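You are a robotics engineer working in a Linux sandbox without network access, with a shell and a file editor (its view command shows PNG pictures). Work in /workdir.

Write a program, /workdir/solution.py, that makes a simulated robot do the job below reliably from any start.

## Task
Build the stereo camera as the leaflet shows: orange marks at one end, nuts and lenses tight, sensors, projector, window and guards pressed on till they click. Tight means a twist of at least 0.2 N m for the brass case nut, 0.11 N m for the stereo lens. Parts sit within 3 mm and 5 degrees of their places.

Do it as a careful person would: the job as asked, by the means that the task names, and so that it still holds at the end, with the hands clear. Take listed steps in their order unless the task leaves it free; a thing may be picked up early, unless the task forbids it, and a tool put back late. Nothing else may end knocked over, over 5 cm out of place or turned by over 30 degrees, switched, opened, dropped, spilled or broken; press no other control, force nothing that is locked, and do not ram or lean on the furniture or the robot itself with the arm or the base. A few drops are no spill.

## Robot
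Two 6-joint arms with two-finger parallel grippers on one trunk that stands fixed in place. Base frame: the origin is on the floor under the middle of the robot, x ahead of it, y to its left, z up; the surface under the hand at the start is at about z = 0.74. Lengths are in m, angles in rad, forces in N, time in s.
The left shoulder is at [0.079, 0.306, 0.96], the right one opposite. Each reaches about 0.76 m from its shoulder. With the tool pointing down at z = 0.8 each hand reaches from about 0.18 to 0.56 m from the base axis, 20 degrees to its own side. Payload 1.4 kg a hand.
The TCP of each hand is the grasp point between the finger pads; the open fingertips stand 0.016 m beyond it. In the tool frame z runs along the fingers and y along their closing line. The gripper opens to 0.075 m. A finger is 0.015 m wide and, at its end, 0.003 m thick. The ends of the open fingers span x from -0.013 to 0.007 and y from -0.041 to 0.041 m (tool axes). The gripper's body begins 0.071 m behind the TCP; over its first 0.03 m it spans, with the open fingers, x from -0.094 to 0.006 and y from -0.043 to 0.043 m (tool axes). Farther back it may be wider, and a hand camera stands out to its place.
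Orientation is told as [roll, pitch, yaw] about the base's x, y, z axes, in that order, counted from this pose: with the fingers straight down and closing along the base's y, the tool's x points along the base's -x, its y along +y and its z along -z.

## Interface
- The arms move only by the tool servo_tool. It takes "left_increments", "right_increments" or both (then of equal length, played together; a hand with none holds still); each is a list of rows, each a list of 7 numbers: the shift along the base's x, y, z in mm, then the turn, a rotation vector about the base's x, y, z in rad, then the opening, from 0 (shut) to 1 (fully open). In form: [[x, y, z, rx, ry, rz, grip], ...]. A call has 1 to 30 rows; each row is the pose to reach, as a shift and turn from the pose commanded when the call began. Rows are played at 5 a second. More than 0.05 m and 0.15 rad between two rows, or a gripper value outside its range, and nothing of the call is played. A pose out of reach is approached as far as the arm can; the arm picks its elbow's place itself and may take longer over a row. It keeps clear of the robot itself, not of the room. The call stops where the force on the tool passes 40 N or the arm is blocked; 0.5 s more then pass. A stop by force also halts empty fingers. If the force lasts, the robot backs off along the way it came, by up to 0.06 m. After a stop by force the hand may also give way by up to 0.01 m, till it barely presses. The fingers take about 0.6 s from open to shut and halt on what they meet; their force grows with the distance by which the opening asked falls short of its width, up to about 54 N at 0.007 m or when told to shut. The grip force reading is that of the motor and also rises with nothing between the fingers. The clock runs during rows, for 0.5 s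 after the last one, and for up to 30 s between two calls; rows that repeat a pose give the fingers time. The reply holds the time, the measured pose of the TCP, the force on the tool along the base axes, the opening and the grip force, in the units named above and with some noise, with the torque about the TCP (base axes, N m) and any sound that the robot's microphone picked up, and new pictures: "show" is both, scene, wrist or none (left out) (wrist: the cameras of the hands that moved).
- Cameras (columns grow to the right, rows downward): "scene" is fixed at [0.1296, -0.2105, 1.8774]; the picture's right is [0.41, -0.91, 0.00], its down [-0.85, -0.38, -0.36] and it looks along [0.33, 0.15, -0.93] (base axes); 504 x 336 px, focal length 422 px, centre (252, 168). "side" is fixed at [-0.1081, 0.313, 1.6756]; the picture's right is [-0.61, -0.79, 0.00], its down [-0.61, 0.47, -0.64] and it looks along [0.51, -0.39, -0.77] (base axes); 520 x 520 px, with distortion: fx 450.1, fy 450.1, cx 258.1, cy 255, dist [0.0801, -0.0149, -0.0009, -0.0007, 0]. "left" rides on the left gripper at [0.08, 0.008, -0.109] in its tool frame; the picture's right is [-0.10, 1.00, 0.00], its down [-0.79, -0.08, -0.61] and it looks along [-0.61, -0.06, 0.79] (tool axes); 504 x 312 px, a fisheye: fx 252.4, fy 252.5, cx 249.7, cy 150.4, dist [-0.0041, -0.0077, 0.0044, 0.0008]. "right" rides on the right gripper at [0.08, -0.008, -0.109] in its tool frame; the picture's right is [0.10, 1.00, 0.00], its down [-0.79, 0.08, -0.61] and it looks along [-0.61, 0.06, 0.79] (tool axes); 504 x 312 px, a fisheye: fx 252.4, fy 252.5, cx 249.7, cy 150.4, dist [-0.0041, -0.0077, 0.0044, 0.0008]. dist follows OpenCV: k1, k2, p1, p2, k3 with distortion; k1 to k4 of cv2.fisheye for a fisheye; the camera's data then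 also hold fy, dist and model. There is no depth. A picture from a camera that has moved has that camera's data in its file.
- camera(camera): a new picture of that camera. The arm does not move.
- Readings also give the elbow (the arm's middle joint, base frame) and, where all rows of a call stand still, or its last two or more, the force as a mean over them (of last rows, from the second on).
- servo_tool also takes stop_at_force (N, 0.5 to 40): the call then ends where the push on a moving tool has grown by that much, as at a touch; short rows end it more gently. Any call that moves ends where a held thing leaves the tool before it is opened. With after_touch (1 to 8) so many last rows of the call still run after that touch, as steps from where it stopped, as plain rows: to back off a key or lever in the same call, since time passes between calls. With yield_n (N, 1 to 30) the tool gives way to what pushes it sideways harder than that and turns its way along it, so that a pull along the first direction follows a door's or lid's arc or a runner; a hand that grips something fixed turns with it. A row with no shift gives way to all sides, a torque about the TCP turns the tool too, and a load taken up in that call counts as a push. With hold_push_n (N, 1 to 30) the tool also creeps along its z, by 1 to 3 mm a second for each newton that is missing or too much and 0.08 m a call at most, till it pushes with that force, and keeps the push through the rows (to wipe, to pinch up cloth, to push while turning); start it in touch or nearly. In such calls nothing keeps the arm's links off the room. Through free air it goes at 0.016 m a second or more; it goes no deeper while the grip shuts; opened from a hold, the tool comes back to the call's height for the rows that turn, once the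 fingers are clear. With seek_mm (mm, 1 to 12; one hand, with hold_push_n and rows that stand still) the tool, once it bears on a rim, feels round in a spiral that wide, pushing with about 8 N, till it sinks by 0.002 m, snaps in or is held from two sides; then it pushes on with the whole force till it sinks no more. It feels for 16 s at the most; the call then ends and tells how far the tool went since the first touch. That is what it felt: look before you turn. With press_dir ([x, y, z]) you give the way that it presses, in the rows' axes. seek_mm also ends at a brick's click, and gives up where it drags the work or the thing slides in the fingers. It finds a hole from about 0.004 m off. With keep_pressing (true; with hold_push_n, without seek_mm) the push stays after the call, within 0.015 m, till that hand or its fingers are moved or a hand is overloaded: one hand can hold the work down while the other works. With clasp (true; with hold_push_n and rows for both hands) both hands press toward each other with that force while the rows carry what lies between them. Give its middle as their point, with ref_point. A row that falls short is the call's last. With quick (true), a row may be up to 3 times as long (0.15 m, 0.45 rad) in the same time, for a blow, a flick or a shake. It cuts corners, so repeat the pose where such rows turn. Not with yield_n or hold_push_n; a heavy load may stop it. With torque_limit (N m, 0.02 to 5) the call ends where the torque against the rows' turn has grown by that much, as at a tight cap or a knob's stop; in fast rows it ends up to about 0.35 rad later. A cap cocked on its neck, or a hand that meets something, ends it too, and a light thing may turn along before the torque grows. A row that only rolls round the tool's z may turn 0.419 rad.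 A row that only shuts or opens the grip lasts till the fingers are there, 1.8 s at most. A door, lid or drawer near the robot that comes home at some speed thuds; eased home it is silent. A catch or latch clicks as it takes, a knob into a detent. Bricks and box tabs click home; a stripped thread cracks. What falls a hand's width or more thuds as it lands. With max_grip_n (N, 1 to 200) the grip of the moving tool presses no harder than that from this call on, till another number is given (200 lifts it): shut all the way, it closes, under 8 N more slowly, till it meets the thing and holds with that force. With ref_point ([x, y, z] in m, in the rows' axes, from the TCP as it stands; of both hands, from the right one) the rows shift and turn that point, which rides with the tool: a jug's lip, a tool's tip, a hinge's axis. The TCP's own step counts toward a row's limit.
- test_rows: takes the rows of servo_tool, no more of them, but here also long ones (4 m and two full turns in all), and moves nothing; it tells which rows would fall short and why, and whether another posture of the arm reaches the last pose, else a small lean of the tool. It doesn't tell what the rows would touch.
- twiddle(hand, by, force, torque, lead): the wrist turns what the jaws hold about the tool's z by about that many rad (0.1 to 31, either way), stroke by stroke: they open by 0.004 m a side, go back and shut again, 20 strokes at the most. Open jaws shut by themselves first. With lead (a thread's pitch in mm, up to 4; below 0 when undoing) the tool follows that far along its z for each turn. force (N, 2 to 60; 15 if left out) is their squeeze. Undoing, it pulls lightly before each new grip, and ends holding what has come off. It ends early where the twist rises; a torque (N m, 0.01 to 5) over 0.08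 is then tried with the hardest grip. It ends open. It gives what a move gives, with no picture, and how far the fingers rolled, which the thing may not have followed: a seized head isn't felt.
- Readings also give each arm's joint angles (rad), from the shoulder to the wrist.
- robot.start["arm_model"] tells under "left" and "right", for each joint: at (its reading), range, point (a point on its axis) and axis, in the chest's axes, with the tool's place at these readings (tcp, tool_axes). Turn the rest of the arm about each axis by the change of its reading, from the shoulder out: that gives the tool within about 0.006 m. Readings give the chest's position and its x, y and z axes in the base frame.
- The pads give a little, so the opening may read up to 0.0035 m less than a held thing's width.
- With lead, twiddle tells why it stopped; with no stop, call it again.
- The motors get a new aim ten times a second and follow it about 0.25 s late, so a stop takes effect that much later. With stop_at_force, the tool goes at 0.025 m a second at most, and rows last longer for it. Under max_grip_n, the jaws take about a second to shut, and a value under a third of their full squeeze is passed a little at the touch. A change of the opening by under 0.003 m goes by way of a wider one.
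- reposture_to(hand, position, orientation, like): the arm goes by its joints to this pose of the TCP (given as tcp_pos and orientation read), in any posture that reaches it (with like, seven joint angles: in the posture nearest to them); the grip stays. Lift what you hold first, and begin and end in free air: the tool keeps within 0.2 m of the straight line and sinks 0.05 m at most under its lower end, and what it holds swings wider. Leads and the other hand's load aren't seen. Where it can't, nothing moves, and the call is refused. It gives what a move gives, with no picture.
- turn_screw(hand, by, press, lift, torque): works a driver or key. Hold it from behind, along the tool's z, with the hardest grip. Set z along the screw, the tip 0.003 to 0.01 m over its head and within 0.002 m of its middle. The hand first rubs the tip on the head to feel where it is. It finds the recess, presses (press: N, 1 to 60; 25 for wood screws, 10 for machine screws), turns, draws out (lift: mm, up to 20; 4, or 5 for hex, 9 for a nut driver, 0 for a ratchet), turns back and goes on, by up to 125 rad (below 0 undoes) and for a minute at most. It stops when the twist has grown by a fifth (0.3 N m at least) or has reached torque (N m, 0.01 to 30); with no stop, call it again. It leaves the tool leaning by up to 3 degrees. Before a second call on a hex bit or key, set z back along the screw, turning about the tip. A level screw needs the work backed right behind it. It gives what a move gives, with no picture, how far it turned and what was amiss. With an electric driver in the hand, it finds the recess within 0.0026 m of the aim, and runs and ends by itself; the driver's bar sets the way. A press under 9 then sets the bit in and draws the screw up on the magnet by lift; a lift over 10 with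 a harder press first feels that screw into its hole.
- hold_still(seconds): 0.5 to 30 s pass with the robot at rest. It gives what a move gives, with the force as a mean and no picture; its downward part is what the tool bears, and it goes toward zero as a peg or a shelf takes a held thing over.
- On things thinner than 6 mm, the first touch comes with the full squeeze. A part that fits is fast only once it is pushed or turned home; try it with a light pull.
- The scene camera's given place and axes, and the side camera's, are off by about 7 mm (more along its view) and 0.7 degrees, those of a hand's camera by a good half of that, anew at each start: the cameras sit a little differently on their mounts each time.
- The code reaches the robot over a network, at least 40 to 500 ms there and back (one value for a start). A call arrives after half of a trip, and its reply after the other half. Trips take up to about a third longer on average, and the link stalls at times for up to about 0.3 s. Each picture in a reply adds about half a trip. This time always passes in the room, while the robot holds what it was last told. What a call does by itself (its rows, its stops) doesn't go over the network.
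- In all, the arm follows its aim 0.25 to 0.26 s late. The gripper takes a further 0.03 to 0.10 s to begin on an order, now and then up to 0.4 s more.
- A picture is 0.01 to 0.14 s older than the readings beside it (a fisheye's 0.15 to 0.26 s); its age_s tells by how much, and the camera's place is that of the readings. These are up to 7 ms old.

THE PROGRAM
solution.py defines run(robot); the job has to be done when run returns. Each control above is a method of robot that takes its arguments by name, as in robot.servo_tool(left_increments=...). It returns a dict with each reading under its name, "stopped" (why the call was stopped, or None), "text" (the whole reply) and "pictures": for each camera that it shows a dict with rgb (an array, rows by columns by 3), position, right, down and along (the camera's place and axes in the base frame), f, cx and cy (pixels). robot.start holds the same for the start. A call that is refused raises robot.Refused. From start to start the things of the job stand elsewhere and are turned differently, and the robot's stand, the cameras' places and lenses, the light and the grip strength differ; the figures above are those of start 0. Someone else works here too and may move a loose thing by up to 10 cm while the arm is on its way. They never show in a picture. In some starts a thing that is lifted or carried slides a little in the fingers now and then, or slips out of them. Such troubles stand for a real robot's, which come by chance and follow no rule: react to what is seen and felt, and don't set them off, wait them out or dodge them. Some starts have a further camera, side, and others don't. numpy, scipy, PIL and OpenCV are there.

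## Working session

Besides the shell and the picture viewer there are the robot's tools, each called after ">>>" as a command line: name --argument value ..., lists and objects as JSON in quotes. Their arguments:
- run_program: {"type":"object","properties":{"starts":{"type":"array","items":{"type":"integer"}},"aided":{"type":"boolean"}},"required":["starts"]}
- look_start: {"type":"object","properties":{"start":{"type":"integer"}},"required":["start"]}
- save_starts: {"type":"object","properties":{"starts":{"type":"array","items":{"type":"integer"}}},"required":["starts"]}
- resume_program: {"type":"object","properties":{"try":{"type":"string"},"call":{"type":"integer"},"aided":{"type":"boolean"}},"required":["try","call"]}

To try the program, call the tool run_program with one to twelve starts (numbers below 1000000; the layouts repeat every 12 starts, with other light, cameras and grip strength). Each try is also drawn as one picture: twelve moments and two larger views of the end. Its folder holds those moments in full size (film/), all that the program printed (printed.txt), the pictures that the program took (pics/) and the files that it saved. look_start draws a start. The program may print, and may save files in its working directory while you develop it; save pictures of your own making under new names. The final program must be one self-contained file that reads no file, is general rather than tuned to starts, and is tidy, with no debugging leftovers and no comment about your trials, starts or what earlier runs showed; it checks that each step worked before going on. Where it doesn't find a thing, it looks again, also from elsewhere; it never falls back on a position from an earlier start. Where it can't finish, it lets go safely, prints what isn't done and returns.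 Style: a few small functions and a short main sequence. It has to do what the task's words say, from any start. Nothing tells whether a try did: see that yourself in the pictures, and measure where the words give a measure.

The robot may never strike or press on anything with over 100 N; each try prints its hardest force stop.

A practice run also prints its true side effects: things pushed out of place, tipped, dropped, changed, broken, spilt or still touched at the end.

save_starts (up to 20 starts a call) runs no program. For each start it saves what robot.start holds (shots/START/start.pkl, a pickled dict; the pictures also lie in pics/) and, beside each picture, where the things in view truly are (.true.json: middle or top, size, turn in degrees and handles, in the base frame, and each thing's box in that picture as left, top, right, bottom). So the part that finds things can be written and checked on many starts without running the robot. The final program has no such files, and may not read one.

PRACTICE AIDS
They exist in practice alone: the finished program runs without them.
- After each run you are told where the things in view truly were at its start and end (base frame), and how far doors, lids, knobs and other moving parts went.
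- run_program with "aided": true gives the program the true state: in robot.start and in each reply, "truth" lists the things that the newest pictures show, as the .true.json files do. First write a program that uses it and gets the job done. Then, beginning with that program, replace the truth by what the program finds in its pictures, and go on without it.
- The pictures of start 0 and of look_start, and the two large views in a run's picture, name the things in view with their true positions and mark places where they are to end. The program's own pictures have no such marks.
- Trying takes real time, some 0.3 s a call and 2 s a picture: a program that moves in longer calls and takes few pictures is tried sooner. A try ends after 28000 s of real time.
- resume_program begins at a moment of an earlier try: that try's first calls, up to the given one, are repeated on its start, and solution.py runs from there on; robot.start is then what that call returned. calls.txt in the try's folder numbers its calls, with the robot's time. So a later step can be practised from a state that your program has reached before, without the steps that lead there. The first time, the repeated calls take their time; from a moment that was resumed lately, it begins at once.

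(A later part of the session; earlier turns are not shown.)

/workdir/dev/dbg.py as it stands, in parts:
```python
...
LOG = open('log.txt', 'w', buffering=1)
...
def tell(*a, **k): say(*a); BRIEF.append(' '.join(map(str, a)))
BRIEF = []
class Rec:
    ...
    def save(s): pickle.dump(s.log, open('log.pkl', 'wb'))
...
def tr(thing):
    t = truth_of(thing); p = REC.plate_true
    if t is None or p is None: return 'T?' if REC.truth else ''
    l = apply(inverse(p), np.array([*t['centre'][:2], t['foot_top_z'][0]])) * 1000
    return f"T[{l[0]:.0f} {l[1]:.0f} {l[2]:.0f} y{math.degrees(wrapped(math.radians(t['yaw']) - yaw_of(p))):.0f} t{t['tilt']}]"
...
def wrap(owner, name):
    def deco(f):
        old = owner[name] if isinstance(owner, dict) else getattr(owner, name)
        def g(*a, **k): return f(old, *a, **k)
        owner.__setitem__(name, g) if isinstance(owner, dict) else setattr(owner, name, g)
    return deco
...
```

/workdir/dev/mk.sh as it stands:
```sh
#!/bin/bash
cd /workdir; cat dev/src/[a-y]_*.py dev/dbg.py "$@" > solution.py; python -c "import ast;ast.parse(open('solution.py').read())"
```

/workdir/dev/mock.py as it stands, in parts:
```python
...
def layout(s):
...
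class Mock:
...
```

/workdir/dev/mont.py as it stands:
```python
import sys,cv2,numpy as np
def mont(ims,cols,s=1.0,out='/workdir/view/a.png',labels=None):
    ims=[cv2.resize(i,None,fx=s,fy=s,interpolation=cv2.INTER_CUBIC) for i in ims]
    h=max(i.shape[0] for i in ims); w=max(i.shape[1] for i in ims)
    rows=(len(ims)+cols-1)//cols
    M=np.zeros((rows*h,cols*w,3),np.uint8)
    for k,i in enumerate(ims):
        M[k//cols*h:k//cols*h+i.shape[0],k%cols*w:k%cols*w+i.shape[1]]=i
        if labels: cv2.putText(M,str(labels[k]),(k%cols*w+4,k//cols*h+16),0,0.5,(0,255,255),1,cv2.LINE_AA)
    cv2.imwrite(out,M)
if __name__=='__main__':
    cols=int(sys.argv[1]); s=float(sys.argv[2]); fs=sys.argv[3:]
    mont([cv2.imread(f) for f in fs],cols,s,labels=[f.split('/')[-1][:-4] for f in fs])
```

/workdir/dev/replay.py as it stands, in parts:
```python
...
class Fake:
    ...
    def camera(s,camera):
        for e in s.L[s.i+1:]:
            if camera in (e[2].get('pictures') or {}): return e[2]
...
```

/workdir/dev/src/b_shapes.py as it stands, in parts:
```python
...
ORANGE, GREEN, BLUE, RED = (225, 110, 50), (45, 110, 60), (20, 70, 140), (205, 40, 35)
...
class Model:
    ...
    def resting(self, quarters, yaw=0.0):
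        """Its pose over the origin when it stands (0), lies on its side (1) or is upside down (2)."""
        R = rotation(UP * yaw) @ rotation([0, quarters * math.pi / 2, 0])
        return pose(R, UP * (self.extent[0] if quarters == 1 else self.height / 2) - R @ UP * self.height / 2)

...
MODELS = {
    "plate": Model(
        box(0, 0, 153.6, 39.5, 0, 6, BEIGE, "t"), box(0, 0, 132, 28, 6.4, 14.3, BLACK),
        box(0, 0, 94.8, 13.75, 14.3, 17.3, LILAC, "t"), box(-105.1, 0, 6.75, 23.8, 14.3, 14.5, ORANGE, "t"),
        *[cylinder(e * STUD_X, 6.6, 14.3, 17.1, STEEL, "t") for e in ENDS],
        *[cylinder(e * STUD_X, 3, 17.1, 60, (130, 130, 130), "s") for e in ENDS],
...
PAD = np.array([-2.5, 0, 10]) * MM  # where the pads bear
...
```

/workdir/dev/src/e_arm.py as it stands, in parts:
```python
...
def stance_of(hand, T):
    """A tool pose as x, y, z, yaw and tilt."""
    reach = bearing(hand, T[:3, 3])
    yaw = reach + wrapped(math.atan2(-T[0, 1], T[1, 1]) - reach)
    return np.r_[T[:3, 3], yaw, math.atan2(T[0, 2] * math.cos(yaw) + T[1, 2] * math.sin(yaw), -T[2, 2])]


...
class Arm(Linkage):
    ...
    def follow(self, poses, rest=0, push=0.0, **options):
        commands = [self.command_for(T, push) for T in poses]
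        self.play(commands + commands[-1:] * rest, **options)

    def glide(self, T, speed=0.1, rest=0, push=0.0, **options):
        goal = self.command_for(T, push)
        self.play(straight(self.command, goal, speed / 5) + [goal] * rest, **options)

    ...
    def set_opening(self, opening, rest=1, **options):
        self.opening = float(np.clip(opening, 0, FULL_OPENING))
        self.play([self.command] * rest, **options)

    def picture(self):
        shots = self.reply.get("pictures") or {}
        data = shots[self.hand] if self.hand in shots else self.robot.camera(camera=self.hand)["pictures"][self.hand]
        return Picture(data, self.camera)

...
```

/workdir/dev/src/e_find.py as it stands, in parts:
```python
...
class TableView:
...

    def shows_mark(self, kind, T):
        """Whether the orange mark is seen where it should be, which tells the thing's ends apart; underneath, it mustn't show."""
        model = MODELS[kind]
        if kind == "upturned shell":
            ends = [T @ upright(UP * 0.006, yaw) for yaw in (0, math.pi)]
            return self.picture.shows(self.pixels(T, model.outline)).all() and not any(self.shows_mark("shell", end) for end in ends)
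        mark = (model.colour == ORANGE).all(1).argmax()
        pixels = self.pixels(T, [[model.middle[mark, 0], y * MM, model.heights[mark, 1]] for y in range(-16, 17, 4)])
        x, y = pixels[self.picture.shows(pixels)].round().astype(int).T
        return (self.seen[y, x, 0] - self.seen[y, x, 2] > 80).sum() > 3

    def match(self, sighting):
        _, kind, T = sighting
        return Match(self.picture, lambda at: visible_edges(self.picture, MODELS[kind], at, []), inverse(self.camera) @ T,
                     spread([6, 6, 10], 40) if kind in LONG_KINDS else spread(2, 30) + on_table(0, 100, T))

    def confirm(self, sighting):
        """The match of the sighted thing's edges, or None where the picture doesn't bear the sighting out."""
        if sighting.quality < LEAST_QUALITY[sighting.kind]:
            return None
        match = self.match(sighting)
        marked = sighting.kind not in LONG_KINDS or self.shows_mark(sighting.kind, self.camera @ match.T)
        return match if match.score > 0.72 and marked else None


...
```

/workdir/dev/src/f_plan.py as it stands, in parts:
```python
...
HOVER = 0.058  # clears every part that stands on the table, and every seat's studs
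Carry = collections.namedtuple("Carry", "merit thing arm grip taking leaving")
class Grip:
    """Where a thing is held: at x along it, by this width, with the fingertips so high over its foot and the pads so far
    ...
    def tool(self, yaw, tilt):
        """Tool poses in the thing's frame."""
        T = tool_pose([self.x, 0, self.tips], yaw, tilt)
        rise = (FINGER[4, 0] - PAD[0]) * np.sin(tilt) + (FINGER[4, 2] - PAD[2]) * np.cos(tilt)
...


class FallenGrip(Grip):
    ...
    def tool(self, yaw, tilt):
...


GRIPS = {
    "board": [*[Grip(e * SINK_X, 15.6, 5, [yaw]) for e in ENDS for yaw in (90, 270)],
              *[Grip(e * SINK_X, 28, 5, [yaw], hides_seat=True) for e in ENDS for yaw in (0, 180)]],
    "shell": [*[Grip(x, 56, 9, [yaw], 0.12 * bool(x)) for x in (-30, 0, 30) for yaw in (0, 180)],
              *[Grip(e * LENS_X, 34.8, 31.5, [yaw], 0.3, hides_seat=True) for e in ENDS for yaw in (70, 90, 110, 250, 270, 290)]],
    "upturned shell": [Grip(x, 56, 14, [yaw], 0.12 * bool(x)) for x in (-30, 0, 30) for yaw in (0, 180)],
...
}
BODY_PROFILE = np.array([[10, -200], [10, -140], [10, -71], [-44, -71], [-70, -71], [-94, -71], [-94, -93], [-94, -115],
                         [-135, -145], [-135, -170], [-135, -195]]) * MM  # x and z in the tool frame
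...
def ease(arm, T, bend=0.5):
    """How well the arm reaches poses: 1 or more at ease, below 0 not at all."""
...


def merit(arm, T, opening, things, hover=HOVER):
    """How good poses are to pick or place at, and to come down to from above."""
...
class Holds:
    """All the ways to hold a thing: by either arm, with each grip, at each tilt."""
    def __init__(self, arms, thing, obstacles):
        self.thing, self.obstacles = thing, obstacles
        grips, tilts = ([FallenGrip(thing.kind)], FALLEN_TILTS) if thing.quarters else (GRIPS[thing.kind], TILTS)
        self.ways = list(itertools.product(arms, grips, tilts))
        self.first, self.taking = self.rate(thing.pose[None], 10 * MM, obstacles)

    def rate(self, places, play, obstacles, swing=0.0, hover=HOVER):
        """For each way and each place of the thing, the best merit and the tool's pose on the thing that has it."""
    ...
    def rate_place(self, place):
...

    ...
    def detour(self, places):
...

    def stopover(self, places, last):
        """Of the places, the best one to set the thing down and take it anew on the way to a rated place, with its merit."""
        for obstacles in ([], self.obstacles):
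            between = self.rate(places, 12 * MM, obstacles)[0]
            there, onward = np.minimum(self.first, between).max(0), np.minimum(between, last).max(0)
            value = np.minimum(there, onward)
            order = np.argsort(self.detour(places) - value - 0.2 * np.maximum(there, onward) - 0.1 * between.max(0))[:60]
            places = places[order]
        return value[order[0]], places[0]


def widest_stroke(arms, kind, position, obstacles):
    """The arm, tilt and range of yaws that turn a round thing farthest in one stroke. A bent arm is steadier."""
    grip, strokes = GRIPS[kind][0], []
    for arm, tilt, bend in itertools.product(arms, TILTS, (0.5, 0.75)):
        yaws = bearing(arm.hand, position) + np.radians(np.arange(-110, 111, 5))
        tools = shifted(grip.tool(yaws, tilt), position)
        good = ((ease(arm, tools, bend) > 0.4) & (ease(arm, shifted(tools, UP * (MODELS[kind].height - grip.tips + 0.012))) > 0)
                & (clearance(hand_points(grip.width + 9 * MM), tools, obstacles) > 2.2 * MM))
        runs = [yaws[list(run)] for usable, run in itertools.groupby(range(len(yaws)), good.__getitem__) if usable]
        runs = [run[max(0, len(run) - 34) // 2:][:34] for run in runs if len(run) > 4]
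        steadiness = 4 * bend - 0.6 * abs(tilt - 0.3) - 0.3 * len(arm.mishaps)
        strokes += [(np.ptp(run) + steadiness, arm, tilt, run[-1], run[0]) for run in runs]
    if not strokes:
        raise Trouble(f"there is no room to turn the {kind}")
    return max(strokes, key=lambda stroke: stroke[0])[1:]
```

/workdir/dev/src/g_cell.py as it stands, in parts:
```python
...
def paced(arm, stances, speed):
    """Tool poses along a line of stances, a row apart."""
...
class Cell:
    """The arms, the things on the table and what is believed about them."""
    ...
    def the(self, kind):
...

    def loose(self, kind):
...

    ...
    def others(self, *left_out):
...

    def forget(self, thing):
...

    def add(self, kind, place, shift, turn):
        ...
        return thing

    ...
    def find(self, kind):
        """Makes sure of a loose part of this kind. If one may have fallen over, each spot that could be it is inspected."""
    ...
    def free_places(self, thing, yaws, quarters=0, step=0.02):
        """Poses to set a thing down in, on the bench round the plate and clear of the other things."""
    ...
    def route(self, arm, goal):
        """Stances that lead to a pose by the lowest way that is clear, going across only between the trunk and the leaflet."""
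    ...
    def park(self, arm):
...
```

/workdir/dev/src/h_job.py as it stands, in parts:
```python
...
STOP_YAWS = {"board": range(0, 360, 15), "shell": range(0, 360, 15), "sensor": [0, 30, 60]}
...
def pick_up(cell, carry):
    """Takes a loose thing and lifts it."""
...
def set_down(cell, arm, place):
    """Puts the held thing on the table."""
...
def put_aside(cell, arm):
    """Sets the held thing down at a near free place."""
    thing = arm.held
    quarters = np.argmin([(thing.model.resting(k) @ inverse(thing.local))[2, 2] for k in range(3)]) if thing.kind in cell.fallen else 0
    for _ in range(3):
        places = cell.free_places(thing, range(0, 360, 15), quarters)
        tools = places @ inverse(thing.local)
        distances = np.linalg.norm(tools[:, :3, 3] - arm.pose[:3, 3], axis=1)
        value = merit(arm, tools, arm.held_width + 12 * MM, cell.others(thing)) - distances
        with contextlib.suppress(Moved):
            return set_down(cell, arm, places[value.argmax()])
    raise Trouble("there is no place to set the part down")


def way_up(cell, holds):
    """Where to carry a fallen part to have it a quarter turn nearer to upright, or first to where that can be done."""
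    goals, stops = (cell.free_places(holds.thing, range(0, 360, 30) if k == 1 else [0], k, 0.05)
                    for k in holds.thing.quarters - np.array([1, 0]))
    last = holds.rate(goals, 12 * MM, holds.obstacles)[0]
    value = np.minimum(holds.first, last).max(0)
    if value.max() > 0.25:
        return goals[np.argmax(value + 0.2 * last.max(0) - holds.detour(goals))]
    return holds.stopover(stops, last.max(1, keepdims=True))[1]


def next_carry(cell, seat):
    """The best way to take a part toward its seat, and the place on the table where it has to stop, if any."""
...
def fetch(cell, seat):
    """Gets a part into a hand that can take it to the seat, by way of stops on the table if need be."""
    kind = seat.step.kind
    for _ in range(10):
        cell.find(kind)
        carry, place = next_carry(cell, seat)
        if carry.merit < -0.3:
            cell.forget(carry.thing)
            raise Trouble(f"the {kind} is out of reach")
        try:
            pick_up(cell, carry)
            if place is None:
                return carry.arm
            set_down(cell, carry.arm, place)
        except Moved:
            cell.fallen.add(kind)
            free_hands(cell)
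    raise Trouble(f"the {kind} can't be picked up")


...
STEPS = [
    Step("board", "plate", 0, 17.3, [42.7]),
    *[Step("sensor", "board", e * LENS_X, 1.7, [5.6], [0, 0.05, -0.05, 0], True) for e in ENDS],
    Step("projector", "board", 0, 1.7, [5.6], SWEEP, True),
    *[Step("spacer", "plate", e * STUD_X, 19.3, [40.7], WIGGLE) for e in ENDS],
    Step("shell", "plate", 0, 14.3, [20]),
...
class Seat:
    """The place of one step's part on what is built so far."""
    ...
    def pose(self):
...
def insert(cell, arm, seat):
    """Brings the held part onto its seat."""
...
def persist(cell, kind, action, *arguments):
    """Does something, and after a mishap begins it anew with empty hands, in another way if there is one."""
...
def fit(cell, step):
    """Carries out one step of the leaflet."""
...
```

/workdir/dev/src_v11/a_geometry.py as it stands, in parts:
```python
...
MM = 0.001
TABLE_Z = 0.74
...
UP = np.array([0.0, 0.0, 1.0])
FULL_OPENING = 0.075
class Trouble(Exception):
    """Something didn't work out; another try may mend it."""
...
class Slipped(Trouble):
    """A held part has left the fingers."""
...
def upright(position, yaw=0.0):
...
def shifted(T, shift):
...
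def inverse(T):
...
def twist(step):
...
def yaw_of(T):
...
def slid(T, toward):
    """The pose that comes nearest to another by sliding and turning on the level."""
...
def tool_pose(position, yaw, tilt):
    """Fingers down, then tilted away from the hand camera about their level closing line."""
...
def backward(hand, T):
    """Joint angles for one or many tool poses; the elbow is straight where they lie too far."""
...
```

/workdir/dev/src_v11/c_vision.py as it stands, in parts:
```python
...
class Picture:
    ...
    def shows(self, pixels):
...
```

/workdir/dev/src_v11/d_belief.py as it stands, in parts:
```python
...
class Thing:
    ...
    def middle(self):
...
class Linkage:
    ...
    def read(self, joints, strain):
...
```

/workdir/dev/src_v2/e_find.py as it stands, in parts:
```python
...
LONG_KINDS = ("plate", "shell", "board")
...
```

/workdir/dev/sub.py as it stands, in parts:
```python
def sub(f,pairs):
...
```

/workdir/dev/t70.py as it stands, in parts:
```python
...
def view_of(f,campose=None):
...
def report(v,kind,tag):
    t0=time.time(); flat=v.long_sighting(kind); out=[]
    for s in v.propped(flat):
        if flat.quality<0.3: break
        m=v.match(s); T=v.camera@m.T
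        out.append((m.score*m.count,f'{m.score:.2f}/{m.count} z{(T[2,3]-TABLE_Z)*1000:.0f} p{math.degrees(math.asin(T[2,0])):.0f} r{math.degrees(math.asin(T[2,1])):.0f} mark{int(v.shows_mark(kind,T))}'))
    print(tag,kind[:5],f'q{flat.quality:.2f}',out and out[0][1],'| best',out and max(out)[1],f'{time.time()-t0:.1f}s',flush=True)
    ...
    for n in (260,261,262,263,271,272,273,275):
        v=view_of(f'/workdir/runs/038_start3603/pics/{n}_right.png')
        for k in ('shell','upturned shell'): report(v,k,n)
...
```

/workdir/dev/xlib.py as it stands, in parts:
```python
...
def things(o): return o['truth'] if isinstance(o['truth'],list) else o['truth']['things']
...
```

```bash
cd /workdir && cat > dev/t71.py <<'E'
import sys; sys.path.insert(0,'/workdir/dev')
from core import *
class A:
    hand='right'
    def joints_for(s,T): return backward('right',T)
arm=A()
def path(g,yaw,t0,t1):
    L=g+0.132; lean=np.array([0.5,0.8,1.1,1.35,math.pi/2])
    x=np.r_[g,0.09,0.11,0.11-L*math.sin(.5),0.125-L*np.sin(lean)]; z=np.r_[0.022,0.12,L+0.022,L+0.012,0.019+L*np.cos(lean)]
    t=np.r_[0.35,(0.35+t0)/2,t0,t1,np.linspace(t1,0.35,5)]
    T=tool_pose(np.c_[x,0*x,z],yaw,t); return shifted(T,-T[:,:3,:3]@PAD)
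places=np.array([upright([x,y,TABLE_Z],w) for x in np.arange(0.3,0.62,0.04) for y in np.arange(-0.5,-0.1,0.04) for w in np.radians(range(0,360,15))])
for g in (0.075,0.06):
  for yaw,t0,t1 in [(0,.15,.65),(0,.3,.8),(0,0,.5),(math.pi,.65,.15),(math.pi,.8,.3),(math.pi,.5,0)]:
    e=ease(arm,places[:,None]@path(g,yaw,t0,t1),0.55).min(1)
    ok=e>0.15; yw=np.degrees(np.arctan2(places[ok,1,0],places[ok,0,0])).round()
    print(g,round(yaw),t0,t1,ok.sum(),len(ok),' '.join(f'{a}:{b}' for a,b in sorted(collections.Counter(yw.astype(int).tolist()).items())))
E
python dev/t71.py
```

```text
0.075 0 0.15 0.65 198 1920 -120:1 -105:5 -90:10 -75:13 -60:17 -45:16 -30:15 -15:15 0:14 15:16 30:16 45:17 60:17 75:13 90:9 105:4
0.075 0 0.3 0.8 383 1920 -120:1 -105:7 -90:14 -75:22 -60:31 -45:35 -30:35 -15:34 0:35 15:35 30:36 45:35 60:29 75:19 90:11 105:4
0.075 0 0 0.5 6 1920 -90:1 -75:1 -60:1 60:1 75:1 90:1
0.075 3 0.65 0.15 353 1920 -165:47 -150:39 -135:28 -120:19 -105:10 -90:1 90:4 105:14 120:23 135:32 150:42 165:47 180:47
0.075 3 0.8 0.3 455 1920 -165:61 -150:53 -135:36 -120:24 -105:9 90:4 105:14 120:30 135:42 150:57 165:62 180:63
0.075 3 0.5 0 189 1920 -165:24 -150:22 -135:15 -120:10 -105:7 -90:2 90:3 105:8 120:11 135:16 150:23 165:24 180:24
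0.06 0 0.15 0.65 288 1920 -120:4 -105:10 -90:14 -75:21 -60:25 -45:24 -30:21 -15:18 0:19 15:18 30:22 45:25 60:24 75:20 90:13 105:8 120:2
0.06 0 0.3 0.8 441 1920 -120:2 -105:10 -90:19 -75:28 -60:36 -45:38 -30:38 -15:38 0:37 15:38 30:38 45:38 60:33 75:25 90:16 105:7
0.06 0 0 0.5 88 1920 -120:3 -105:6 -90:8 -75:10 -60:9 -45:5 -30:3 30:3 45:6 60:9 75:10 90:8 105:6 120:2
0.06 3 0.65 0.15 446 1920 -165:55 -150:50 -135:38 -120:24 -105:14 -90:4 90:8 105:18 120:29 135:43 150:52 165:56 180:55
0.06 3 0.8 0.3 516 1920 -165:67 -150:58 -135:45 -120:26 -105:15 -90:1 90:6 105:20 120:32 135:51 150:61 165:67 180:67
0.06 3 0.5 0 317 1920 -165:35 -150:35 -135:28 -120:19 -105:13 -90:6 75:2 90:9 105:16 120:21 135:30 150:35 165:34 180:34
```

```bash
cd /workdir && md5sum solution.py && diff -r dev/src dev/src_v11 | grep -c '^[<>]'; grep -n "upturned" dev/src/*.py | cut -c1-170; grep -n "def turn_over\|def keep_down" dev/src/*.py; cat dev/mock.py | head -60
```

```text
9334aa3e3136a817651573c36dfa7cee  solution.py
69
dev/src/b_shapes.py:111:LONG_KINDS = ("plate", "shell", "board", "upturned shell")
dev/src/b_shapes.py:129:    "upturned shell": Model(box(0, 0, 132, 28, 7.5, 37, BLUE), *[cylinder(e * LENS_X, 17.4, 0, 7.5, STEEL, "") for e in ENDS]),
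dev/src/e_arm.py:8:WEIGHTS = {"shell": 3.0, "upturned shell": 3.0, "board": 0.5}
dev/src/e_find.py:6:LEAST_QUALITY = {"plate": 0.4, "shell": 0.5, "upturned shell": 0.5, "board": 0.5, "sensor": 0.75, "projector": 0.65,
dev/src/e_find.py:125:        if kind == "upturned shell":
dev/src/f_plan.py:47:    "upturned shell": [Grip(x, 56, 14, [yaw], 0.12 * bool(x)) for x in (-30, 0, 30) for yaw in (0, 180)],
dev/src/g_cell.py:81:        return kind == "upturned shell" or kind in ("shell", "board") and kind in self.fallen
dev/src/g_cell.py:110:            if kind == "upturned shell" and (self.the("shell") or "shell" not in self.fallen):
dev/src/g_cell.py:214:            return self.loose(kind) or self.loose("upturned " + kind)
dev/src/h_job.py:352:def keep_down(cell, arm, thing, seat):
exec(open('/workdir/dev/core.py').read())
import time,os
STIFFNESS=STIFFNESS*1e4
def layout(s):
    f=f'/workdir/dev/layout{s}.pkl'
    if not os.path.exists(f):
        T={}
        for e in load(f'016_start{36+s}'):
            for t in e[2].get('truth',[]):
                if t['name'].split()[-1] in MODELS: T[t['name'],round(t['centre'][0],2),round(t['centre'][1],2)]=t
        pickle.dump(list(T.values()),open(f,'wb'))
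    return pickle.load(open(f,'rb'))
class Mock:
    class Refused(Exception): pass
    def __init__(s,n):
        s.start=pickle.load(open(f'/workdir/shots/{n}/start.pkl','rb'));s.T={h:read_pose(s.start,h) for h in SIDE};s.clock=0;s.calls=0;s.w=0;s.mz=0;s.worst=(9,);s.pics=0;s.clip=(0,)
    def servo_tool(s,show='none',quick=False,**k):
        h='left' if 'left_increments' in k else 'right';rows=np.array(k[h+'_increments']);assert 1<=len(rows)<=30
        d=np.diff(np.vstack([np.zeros(7),rows]),axis=0);m=3 if quick else 1
        assert np.linalg.norm(d[:,:3],axis=1).max()<=50*m and np.linalg.norm(d[:,3:6],axis=1).max()<=.15*m+.01,d
        stop=None
        if 'torque_limit' in k:
            s.strokes+=1
            if s.strokes>2: rows=rows[:3];stop='torque'
        Ts=np.array([stepped(s.T[h],r[:6]*[MM,MM,MM,1,1,1]) for r in rows]);T=s.T[h]=Ts[-1];s.clock+=len(rows)/5+1;s.calls+=1;s.pics+=show!='none'
        arm=s.cell.arms[h=='right'];w=rows[-1,6]*.075
        if w==0: w=s.w
        c=clearance(hand_points(w),Ts,s.cell.others(arm.held,s.target)).min()
        if c<s.worst[0]: s.worst=(round(c*1000,1)/1000,s.target and s.target.kind,[sys._getframe(k).f_code.co_name for k in (3,5,6)],min((clearance(hand_points(w),Ts,[t]).min(),t.kind) for t in s.cell.others(arm.held,s.target))[1],clearance(hand_points(w),Ts,[]).min().round(3),np.argmin(clearance(hand_points(w),Ts,s.cell.others(arm.held,s.target))),len(Ts),stance_of(h,Ts[0]),stance_of(h,Ts[-1]),w)
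        return {'stopped':stop,'text':'',h+'_tcp_pos':T[:3,3],h+'_orientation':Rotation.from_matrix(T[:3,:3]@TOOL_DOWN).as_euler('xyz'),h+'_gripper_width':w,h+'_joint angles':np.insert(backward(h,T),2,0),h+'_wrist_torque':[0,0,s.mz]}
Cell.look=Cell.scan=Cell.scan_long=lambda self,arm,reach=0:{t:1 for t in self.things}
def inspect(self,spot):
    for t in self.things: t.inspected=True
Cell.inspect=inspect
class TableView:
    def __init__(s,p): pass
    def leave_out(s,*a): pass
    def small_sightings(s,*a): return []
_play=Arm.play
def play(s,commands,**k):
    d=max(np.linalg.norm(forward(s.hand,np.clip(backward(s.hand,c),JOINT_LOW,JOINT_HIGH))[0][:3,3]-c[:3,3]) for c in commands)
    if d>R.clip[0]: R.clip=(round(d,3),R.target and R.target.kind,[sys._getframe(k).f_code.co_name for k in (2,3,4)])
    _play(s,commands,**k)
Arm.play=play
Arm.calibrate_camera=lambda self:None
_init=Cell.__init__
def init(self,robot):
    _init(self,robot);robot.cell=self;robot.target=None
    for t in robot.layout:
        T=truthT(t);T[2,3]=TABLE_Z;T=T@MODELS[t['name'].split()[-1]].resting(robot.fall(t));T[:2,3]+=robot.jitter(t);th=Thing(self.belief,t['name'].split()[-1],None,T,spread(0,0));self.things.append(th)
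Cell.__init__=init
_pick=pick_up
def pick_up(cell,c):
    R.w=c.grip.width-MM;R.target=c.thing;print(f' {c.thing.kind[:3]}:{c.arm.hand[0]}{c.merit:.1f}',end='',flush=True);_pick(cell,c)
_sd=set_down
def set_down(cell,arm,place): print(f'>({place[0,3]:.2f},{place[1,3]:.2f},{np.degrees(yaw_of(place)):.0f}{"/"*round(lean_of(place)/1.57)})',end='');_sd(cell,arm,place)
_te=try_entry
def try_entry(cell,arm,seat,*a):
    if seat.step.kind=='projector': print('{',*[np.degrees(stance_of(arm.hand,seat.tool(arm.held,0,t))[3:]).round() for t in (a[1][0],a[1][-1])],end='}')
    _te(cell,arm,seat,*a);arm.nudge(np.r_[-UP*.002,0,0,0]);return True
```

```bash
cd /workdir && python - <<'E'
import sys; sys.path.insert(0,'dev')
from sub import sub
s=open('dev/src/e_find.py').read()
a=s.index('    def shows_mark(self, kind, T):'); b=s.index('    def match(self, sighting):')
s=s[:a]+'''    def orange(self, model, T):
        """For some pixels where the thing's orange mark should show, whether it does."""
        mark = (model.colour == ORANGE).all(1).argmax()
        pixels = self.pixels(T, [[model.middle[mark, 0], y * MM, model.heights[mark, 1]] for y in range(-16, 17, 4)])
        x, y = pixels[self.picture.shows(pixels)].round().astype(int).T
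        return self.seen[y, x, 0] - self.seen[y, x, 2] > 80

    def is_marked(self, kind, T):
        """Whether the mark, which tells a long thing's ends apart, is where it should be: on an upturned shell, at neither."""
        if kind != "upturned shell":
            return self.orange(MODELS[kind], T).sum() > 3
        ends = [self.orange(MODELS["shell"], T @ upright(UP * 0.006, yaw)) for yaw in (0, math.pi)]
        return all(len(end) > 4 and end.sum() < 3 for end in ends)

'''+s[b:]
s=s.replace('self.shows_mark(sighting.kind','self.is_marked(sighting.kind')
open('dev/src/e_find.py','w').write(s)
sub('f_plan.py',[
('''        self.first, self.taking = self.rate(thing.pose[None], 10 * MM, obstacles)
''','''        roll, middle = math.atan2(*thing.pose[2, 1:3]) * (thing.kind in LONG_KINDS), upright(UP * thing.model.height / 2)
        squared = middle @ twist([0, 0, 0, -roll, 0, 0]) @ inverse(middle)  # as the jaws will set a long thing that lies askew
        self.first, taking = self.rate((thing.pose @ squared)[None], 10 * MM, obstacles)
        self.taking = squared @ taking
'''),
('''        return value[order[0]], places[0]
''','''        return value[order[0]], places[0]

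    def way_to(self, goals, stops):
        """The best of the goals to carry the thing to, or else the best of the stops on the way to one."""
        last = self.rate(goals, 12 * MM, self.obstacles)[0]
        value = np.minimum(self.first, last).max(0)
        if value.max() > 0.25:
            return goals[np.argmax(value + 0.2 * last.max(0) - self.detour(goals))]
        return self.stopover(stops, last.max(1, keepdims=True))[1]
'''),
('''def widest_stroke(''','''def somersault():
    """Tool poses, in an upturned shell's frame, that raise one end till it hangs, swing the other through and lay it down upright."""
    length, leans = END_GRIP.x + MODELS["shell"].extent[0], np.linspace(0.5, math.pi / 2, 5)
    x = 0.115 - length * np.sin(leans) + 0.015 * np.cos(leans)
    z = 0.004 + length * np.cos(leans) + 0.015 * np.sin(leans)
    pads = np.array([[0.115, 0, length + 0.025], [x[0], 0, length + 0.012], *np.c_[x, 0 * x, z]])
    T = tool_pose(pads, 0, np.r_[0.3, 0.8, np.linspace(0.8, 0.35, 5)])
    return np.array([END_GRIP.tool(0.0, 0.35), *shifted(T, -T[:, :3, :3] @ PAD)])


def somersault_merits(arms, places, obstacles):
    """For each arm and each place, how well an upturned shell can be turned over there."""
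    ways = places[:, None] @ somersault()
    return np.array([np.minimum(ease(arm, ways, 0.55).min(1), merit(arm, ways[:, [0, -1]], FULL_OPENING, obstacles).min(1))
                     for arm in arms])


def widest_stroke('''),
('''BODY_PROFILE = ''','''END_GRIP = Grip(70, 56, 14, [0])  # an upturned shell is turned over by this one
BODY_PROFILE = '''),
])
sub('h_job.py',[
('''    quarters = np.argmin([(thing.model.resting(k) @ inverse(thing.local))[2, 2] for k in range(3)]) if thing.kind in cell.fallen else 0
''','''    restings = range(3 if thing.kind in cell.fallen - set(LONG_KINDS) else 1)
    quarters = np.argmin([(thing.model.resting(k) @ inverse(thing.local))[2, 2] for k in restings])
'''),
('''    last = holds.rate(goals, 12 * MM, holds.obstacles)[0]
    value = np.minimum(holds.first, last).max(0)
    if value.max() > 0.25:
        return goals[np.argmax(value + 0.2 * last.max(0) - holds.detour(goals))]
    return holds.stopover(stops, last.max(1, keepdims=True))[1]
''','''    return holds.way_to(goals, stops)


def turn_over(cell, arm, thing):
    """Turns the upturned shell end over end. Held loosely, it pivots between the pads; held firmly, it swings with the hand."""
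    poses = somersault()
    pick_up(cell, Carry(1, thing, arm, END_GRIP, poses[0], poses[0]))
    arm.glide(shifted(arm.pose, -UP * 0.035))
    stances = [stance_of(arm.hand, T) for T in slid(upright(UP * TABLE_Z), thing.pose) @ poses]
    arm.held = None
    cell.forget(thing)
    for way, squeeze in ((stances[:2], 7), (stances[1:4], 200), (stances[3:], 7)):
        arm.set_opening(0, 4, max_grip_n=squeeze)
        arm.follow(paced(arm, way, 0.07), rest=4)
    arm.set_opening(FULL_OPENING, 3, max_grip_n=200)
    arm.glide(shifted(arm.pose, UP * HOVER))


def right_shell(cell, thing):
    """Carries the upturned shell to where there is room to turn it over and does so, or first takes it nearer to such a place."""
    holds, places = Holds(cell.arms, thing, cell.others(thing)), cell.free_places(thing, STOP_YAWS["shell"])
    goals = places[somersault_merits(cell.arms, places, holds.obstacles).max(0) > 0.2]
    if not len(goals) or holds.first.max() < -0.3:
        cell.forget(thing)
        raise Trouble("the shell lies upside down and can't be turned over")
    place = holds.way_to(goals, places)
    carry = holds.carry(*holds.rate_place(place))
    pick_up(cell, carry)
    set_down(cell, carry.arm, place)
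    merits = somersault_merits(cell.arms, place[None], cell.others(thing))
    if merits.max() > 0.1:
        turn_over(cell, cell.arms[merits.argmax()], thing)
'''),
('''        cell.find(kind)
        carry, place = next_carry(cell, seat)
        if carry.merit < -0.3:
            cell.forget(carry.thing)
            raise Trouble(f"the {kind} is out of reach")
        try:
            pick_up(cell, carry)
''','''        cell.find(kind)
        try:
            if not cell.loose(kind):
                right_shell(cell, cell.the("upturned shell"))
                continue
            carry, place = next_carry(cell, seat)
            if carry.merit < -0.3:
                cell.forget(carry.thing)
                raise Trouble(f"the {kind} is out of reach")
            pick_up(cell, carry)
'''),
])
E
sed -i 's/v.shows_mark/v.is_marked/' dev/t70.py
cat > dev/t72.py <<'E'
import sys; sys.path.insert(0,'/workdir/dev')
from t70 import *
for n in (261,262,263,271,272,273,275):
    report(view_of(f'/workdir/runs/038_start3603/pics/{n}_right.png'),'upturned shell',n)
for run in ('038_start3600','038_start3607'):
    for f in sorted(glob.glob(f'/workdir/runs/{run}/pics/0[0-3]*_right.png'))[2:8]: report(view_of(f),'upturned shell','upright '+f[-13:-10])
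E
cat > dev/t73.py <<'E'
src=open('/workdir/dev/mock.py').read()
print(src[src.index('def try_entry'):][:1800])
E
(OMP_NUM_THREADS=1 timeout 100 python dev/t72.py &) ; python dev/t73.py; sleep 40
```

```text
def try_entry(cell,arm,seat,*a):
    if seat.step.kind=='projector': print('{',*[np.degrees(stance_of(arm.hand,seat.tool(arm.held,0,t))[3:]).round() for t in (a[1][0],a[1][-1])],end='}')
    _te(cell,arm,seat,*a);arm.nudge(np.r_[-UP*.002,0,0,0]);return True
_ph=push_home
def push_home(cell,arm,seat): arm.clicked=True;return _ph(cell,arm,seat)
_ti=tighten
def tighten(cell,thing,seat):
    w=widest_stroke(cell.arms,thing.kind,seat.pose[:3,3],cell.others(thing));print(f'[{w[0].hand[0]}{np.degrees(w[2]-w[3]):.0f}]',end='');thing.local=inverse(thing.parent.pose)@seat.pose;R.strokes=0;_ti(cell,thing,seat)
_so=Holds.stopover
def stopover(s,places,*a): v,p=_so(s,places,*a);print(f' <{len(places)} src{s.first.max():.1f} v{v:.2f}>',end='');return v,p
Holds.stopover=stopover
Trouble.__init__=lambda s,m:(print(' TROUBLE',m,end=''),Exception.__init__(s,m))[1]
for n in map(int,sys.argv[1:]):
    R=Mock(n%12);R.layout=layout(n%12);rng=np.random.default_rng(n);t0=time.time()
    R.jitter=lambda t:0;R.fall=lambda t:rng.integers(2 if 'spacer' in t['name'] else 3)*(n>=100 and t['name'].split()[-1] not in LONG_KINDS)
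    print(n,len(R.layout),end='');run(R);print('\n    clock',round(R.clock),'calls',R.calls,'pics',R.pics,'cpu',round(time.time()-t0),'clip',R.clip,'worst',R.worst)

261 uptur q0.66 0.73/127 z10 p3 r8 mark0 | best 0.73/127 z10 p3 r8 mark0 1.5s
262 uptur q0.74 0.92/239 z-1 p1 r-1 mark1 | best 0.93/242 z-1 p2 r-1 mark1 1.9s
263 uptur q0.76 0.92/231 z-2 p-2 r-1 mark1 | best 0.93/233 z-2 p-2 r-0 mark1 1.5s
271 uptur q0.72 0.75/104 z18 p2 r1 mark1 | best 0.75/104 z18 p2 r1 mark1 1.0s
272 uptur q0.75 0.96/244 z-2 p-1 r1 mark1 | best 0.96/245 z-2 p-1 r2 mark1 1.8s
273 uptur q0.67 0.67/151 z-5 p1 r4 mark0 | best 0.68/156 z-4 p0 r4 mark0 1.8s
275 uptur q0.57 0.65/122 z-2 p1 r-0 mark0 | best 0.86/139 z35 p-2 r7 mark0 1.0s
upright 023 uptur q0.74 0.87/188 z-7 p1 r3 mark0 | best 0.87/188 z-7 p1 r3 mark0 1.5s
upright 024 uptur q0.29 [] | best [] 0.3s
upright 026 uptur q0.05 [] | best [] 0.3s
upright 038 uptur q0.73 0.96/215 z-13 p3 r0 mark0 | best 0.96/215 z-12 p3 r0 mark0 1.4s
upright 039 uptur q0.51 0.38/68 z5 p2 r-1 mark0 | best 0.40/71 z11 p6 r-5 mark0 1.2s
upright 013 uptur q0.31 0.02/2 z3 p0 r0 mark1 | best 0.02/2 z20 p-0 r-0 mark0 1.1s
upright 014 uptur q0.21 [] | best [] 0.3s
upright 027 uptur q0.68 0.90/244 z14 p2 r-5 mark0 | best 0.90/246 z14 p2 r-4 mark0 2.0s
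upright 028 uptur q0.45 0.03/5 z12 p-0 r-0 mark1 | best 0.14/14 z7 p-5 r0 mark1 1.2s
upright 030 uptur q0.74 0.91/163 z24 p-1 r-4 mark0 | best 0.93/165 z26 p-1 r-3 mark0 0.9s
upright 032 uptur q0.71 0.98/163 z19 p-3 r-4 mark0 | best 0.98/163 z19 p-3 r-4 mark0 0.8s
```

```bash
cd /workdir && cat > dev/t73.py <<'E'
import sys
src=open('/workdir/dev/mock.py').read()
exec(src[:src.index('for n in map(int,sys.argv[1:]):')])
_to=turn_over
def turn_over(cell,arm,thing):
    P=thing.pose.copy(); _to(cell,arm,thing); print(' FLIP',arm.hand,end=''); cell.add('shell',P,0,0)
for n in map(int,sys.argv[1:]):
    R=Mock(n%12);R.layout=layout(n%12);t0=time.time();R.jitter=lambda t:0;R.fall=lambda t:0
    cell=Cell(R); sh=cell.the('shell'); P=sh.pose.copy(); cell.forget(sh); cell.add('upturned shell',P,0,0); cell.fallen.add('shell')
    for t in cell.things[:]:
        if t.kind in ('board','sensor','projector','spacer'): cell.forget(t)
    print(n,end='')
    try: fetch(cell,Seat(cell,STEPS[6]))
    except Trouble: pass
    print(' | cpu',round(time.time()-t0),'clip',R.clip,'worst',R.worst[:4])
E
(OMP_NUM_THREADS=1 timeout 100 python dev/t73.py 0 3 4 > /tmp/m1.txt 2>&1 &); OMP_NUM_THREADS=1 timeout 100 python dev/t73.py 7 8 2; sleep 3; cat /tmp/m1.txt
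cat > dev/x6.py <<'E'

# ======== experiment: let the long parts go in mid carry, and recover
class Done(Exception): pass
T0 = time.time(); RNG = [None]; NDROP = [0]; KIND = ['shell']; DROPPING = [True]
@wrap(Arm, 'play')
def _(old, arm, *a, **k):
    if time.time() - T0 > LIMIT: raise Done()
    old(arm, *a, **k)
def state_of(kind):
    t = [t for t in REC.camera(camera='scene')['truth'] if t['name'].endswith(kind)]
    return t, [(t['tilt'], t['foot_top_z']) for t in t]
@wrap(G, 'turn_over')
def _(old, cell, arm, thing):
    tell(f'FLIP#{len(REC.log)} {arm.hand[0]}'); old(cell, arm, thing); tell('->', state_of('shell')[1])
@wrap(Arm, 'follow')
def _(old, arm, poses, **k):
    old(arm, poses, **k)
    if sys._getframe(2).f_code.co_name == 'turn_over': tell(state_of('shell')[1], f'w{arm.width*1000:.0f} F{arm.reply[arm.hand + "_grasp_force"]}')
@wrap(G, 'keep_down')
def _(old, cell, arm, thing, seat):
    bears, calls = Seat.bears, []
    Seat.bears = lambda s, t: bool(calls.append(1) or len(calls) > 1) and bears(s, t)
    n = len(REC.log); old(cell, arm, thing, seat); Seat.bears = bears; tell(f'(kd#{n} {len(REC.log) - n} {tr(thing)})')
@wrap(Cell, 'visit')
def _(old, cell, arm, goal):
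    if DROPPING[0] and arm.held and arm.held.kind == KIND[0] and sys._getframe(2).f_code.co_name in ('hover_over', 'set_down'):
        thing = arm.held
        poses = list(paced(arm, cell.route(arm, goal), 0.12)); k = int(len(poses) * (0.25 + 0.7 * RNG[0].random()))
        arm.follow(poses[:k]); rest = poses[k:k + 3]; NDROP[0] += 1
        arm.held = None; arm.opening = min(0.075, arm.width + 0.02); arm.follow(rest, rest=1); cell.forget(thing)
        cell.park(arm); t, text = state_of(thing.kind)
        tell(f'[DROP#{len(REC.log)-1} w{arm.held_width*1000:.0f}', text, ']')
        DROPPING[0] = bool(t) and t[0]['tilt'] < 4 and t[0]['foot_top_z'][0] < 0.744 and NDROP[0] < 3
        raise Slipped('test')
    old(cell, arm, goal)
@wrap(G, 'insert')
def _(old, cell, arm, seat):
    if seat.step.kind == 'shell' and not DROPPING[0]: tell('IN HAND', state_of('shell')[1]); put_aside(cell, arm); raise Done()
    old(cell, arm, seat)
LIMIT = 720
def body(robot):
    RNG[0] = np.random.default_rng(int(robot.start['pictures']['left']['rgb'].sum()))
    cell = Cell(robot); persist(cell, 'plate', Cell.get_bearings)
    p = cell.the('plate').position
    if abs(p[0] - 0.475) < 0.02 and abs(p[1] + 0.07) < 0.02:
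        for step in STEPS[:4]: fit(cell, step)
    else:
        KIND[0] = 'board' if p[1] > 0.06 or p[0] < 0.45 else 'shell'
        fit(cell, STEPS[0 if KIND[0] == 'board' else 6])
def run(robot):
    global REC
    REC = Rec(robot)
    try: body(REC)
    except (Done, Trouble): pass
    except BaseException: traceback.print_exc(file=LOG); raise
    finally: REC.save(); print(' '.join(BRIEF)[:1000], f'| {REC.clock:.0f}s wall {time.time()-T0:.0f}')
E
dev/mk.sh dev/x6.py
```

```text
7 TROUBLE the shell lies upside down and can't be turned over | cpu 1 clip (0,) worst (9,)
8 upt:r1.0>(0.33,0.04,-105) upt:l1.0 FLIP left she:r0.9 | cpu 5 clip (np.float64(0.0), 'shell', ['pick_up', 'pick_up', 'fetch']) worst (np.float64(0.013099999999999999), 'upturned shell', ['set_opening', 'turn_over', 'right_shell'], 'nut')
2 upt:r0.9>(0.28,-0.22,90) upt:r1.0 FLIP right she:r0.8 | cpu 7 clip (np.float64(0.0), 'shell', ['pick_up', 'pick_up', 'fetch']) worst (np.float64(0.0272), 'upturned shell', ['follow', 'park', 'visit'], 'guard')
0 TROUBLE the shell lies upside down and can't be turned over | cpu 2 clip (0,) worst (9,)
3 TROUBLE the shell lies upside down and can't be turned over | cpu 1 clip (0,) worst (9,)
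4 upt:r1.0>(0.42,-0.29,45) upt:r1.0 FLIP right <1060 src1.0 v0.86> she:r1.0>(0.40,0.13,60) she:l0.9 | cpu 11 clip (np.float64(0.0), 'shell', ['pick_up', 'pick_up', 'fetch']) worst (np.float64(0.011699999999999999), 'upturned shell', ['nudge', 'pick_up', 'pick_up'], 'guard')
```

```bash
cd /workdir && cat > dev/t74.py <<'E'
import sys
src=open('/workdir/dev/mock.py').read()
exec(src[:src.index('for n in map(int,sys.argv[1:]):')])
for n in range(12):
    R=Mock(n);R.layout=layout(n);R.jitter=lambda t:0;R.fall=lambda t:0
    cell=Cell(R); sh=cell.the('shell'); P=sh.pose.copy(); cell.forget(sh); th=cell.add('upturned shell',P,0,0)
    for t in cell.things[:]:
        if t.kind in ('board','sensor','projector','spacer'): cell.forget(t)
    h=Holds(cell.arms,th,cell.others(th)); pl=cell.free_places(th,STOP_YAWS['shell']); m=somersault_merits(cell.arms,pl,h.obstacles)
    keep=GRIPS['upturned shell']; GRIPS['upturned shell']=[Grip(x,56,14,[y]) for x in (-70,70) for y in (0,180)]
    h2=Holds(cell.arms,th,cell.others(th)); GRIPS['upturned shell']=keep
    print(n,P[:2,3].round(2),round(np.degrees(yaw_of(P))),'first',h.first.max().round(2),h2.first.max().round(2),'goals',(m>0.2).sum(1),(m>0.05).sum(1),len(pl))
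E
OMP_NUM_THREADS=1 timeout 60 python dev/t74.py
```

```text
0 [ 0.62 -0.44] 75 first -1.83 -1.82 goals [136  14] [145  14] 670
1 [ 0.66 -0.27] 174 first 0.97 1.0 goals [96  0] [104   0] 714
2 [ 0.52 -0.41] 63 first 0.94 0.95 goals [354  87] [374  92] 1440
3 [ 0.65 -0.18] 92 first -1.82 -1.82 goals [161  34] [176  35] 798
4 [ 0.46 -0.41] -7 first 1.0 1.0 goals [29  3] [44  5] 1060
5 [ 0.63 -0.22] 105 first -1.81 -1.81 goals [54  0] [59  0] 664
6 [ 0.57 -0.31] 89 first 0.49 0.62 goals [112   0] [132   0] 1190
7 [ 0.71 -0.32] -82 first -1.81 -1.81 goals [2 0] [2 0] 770
8 [ 0.53 -0.45] 180 first 1.0 0.96 goals [120  47] [130  50] 696
9 [ 0.6  -0.38] -104 first -1.83 -1.82 goals [79 58] [94 60] 812
10 [ 0.58 -0.37] -97 first -1.82 -1.82 goals [228  35] [248  37] 1128
11 [ 0.7 -0.3] 93 first -1.82 -1.82 goals [20 10] [34 11] 910
```

```bash
cd /workdir && python - <<'E'
import sys; sys.path.insert(0,'dev')
from sub import sub
sub('f_plan.py',[('[Grip(x, 56, 14, [yaw], 0.12 * bool(x)) for x in (-30, 0, 30) for yaw in (0, 180)],\n    "sensor"','[Grip(x, 56, 14, [yaw], abs(x) / 300) for x in (-70, -35, 0, 35, 70) for yaw in (0, 180)],\n    "sensor"')])
E
sed -i 's/^LIMIT = 720/LIMIT = 600/' dev/x6.py; dev/mk.sh dev/x6.py
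```

```text
(no output)
```

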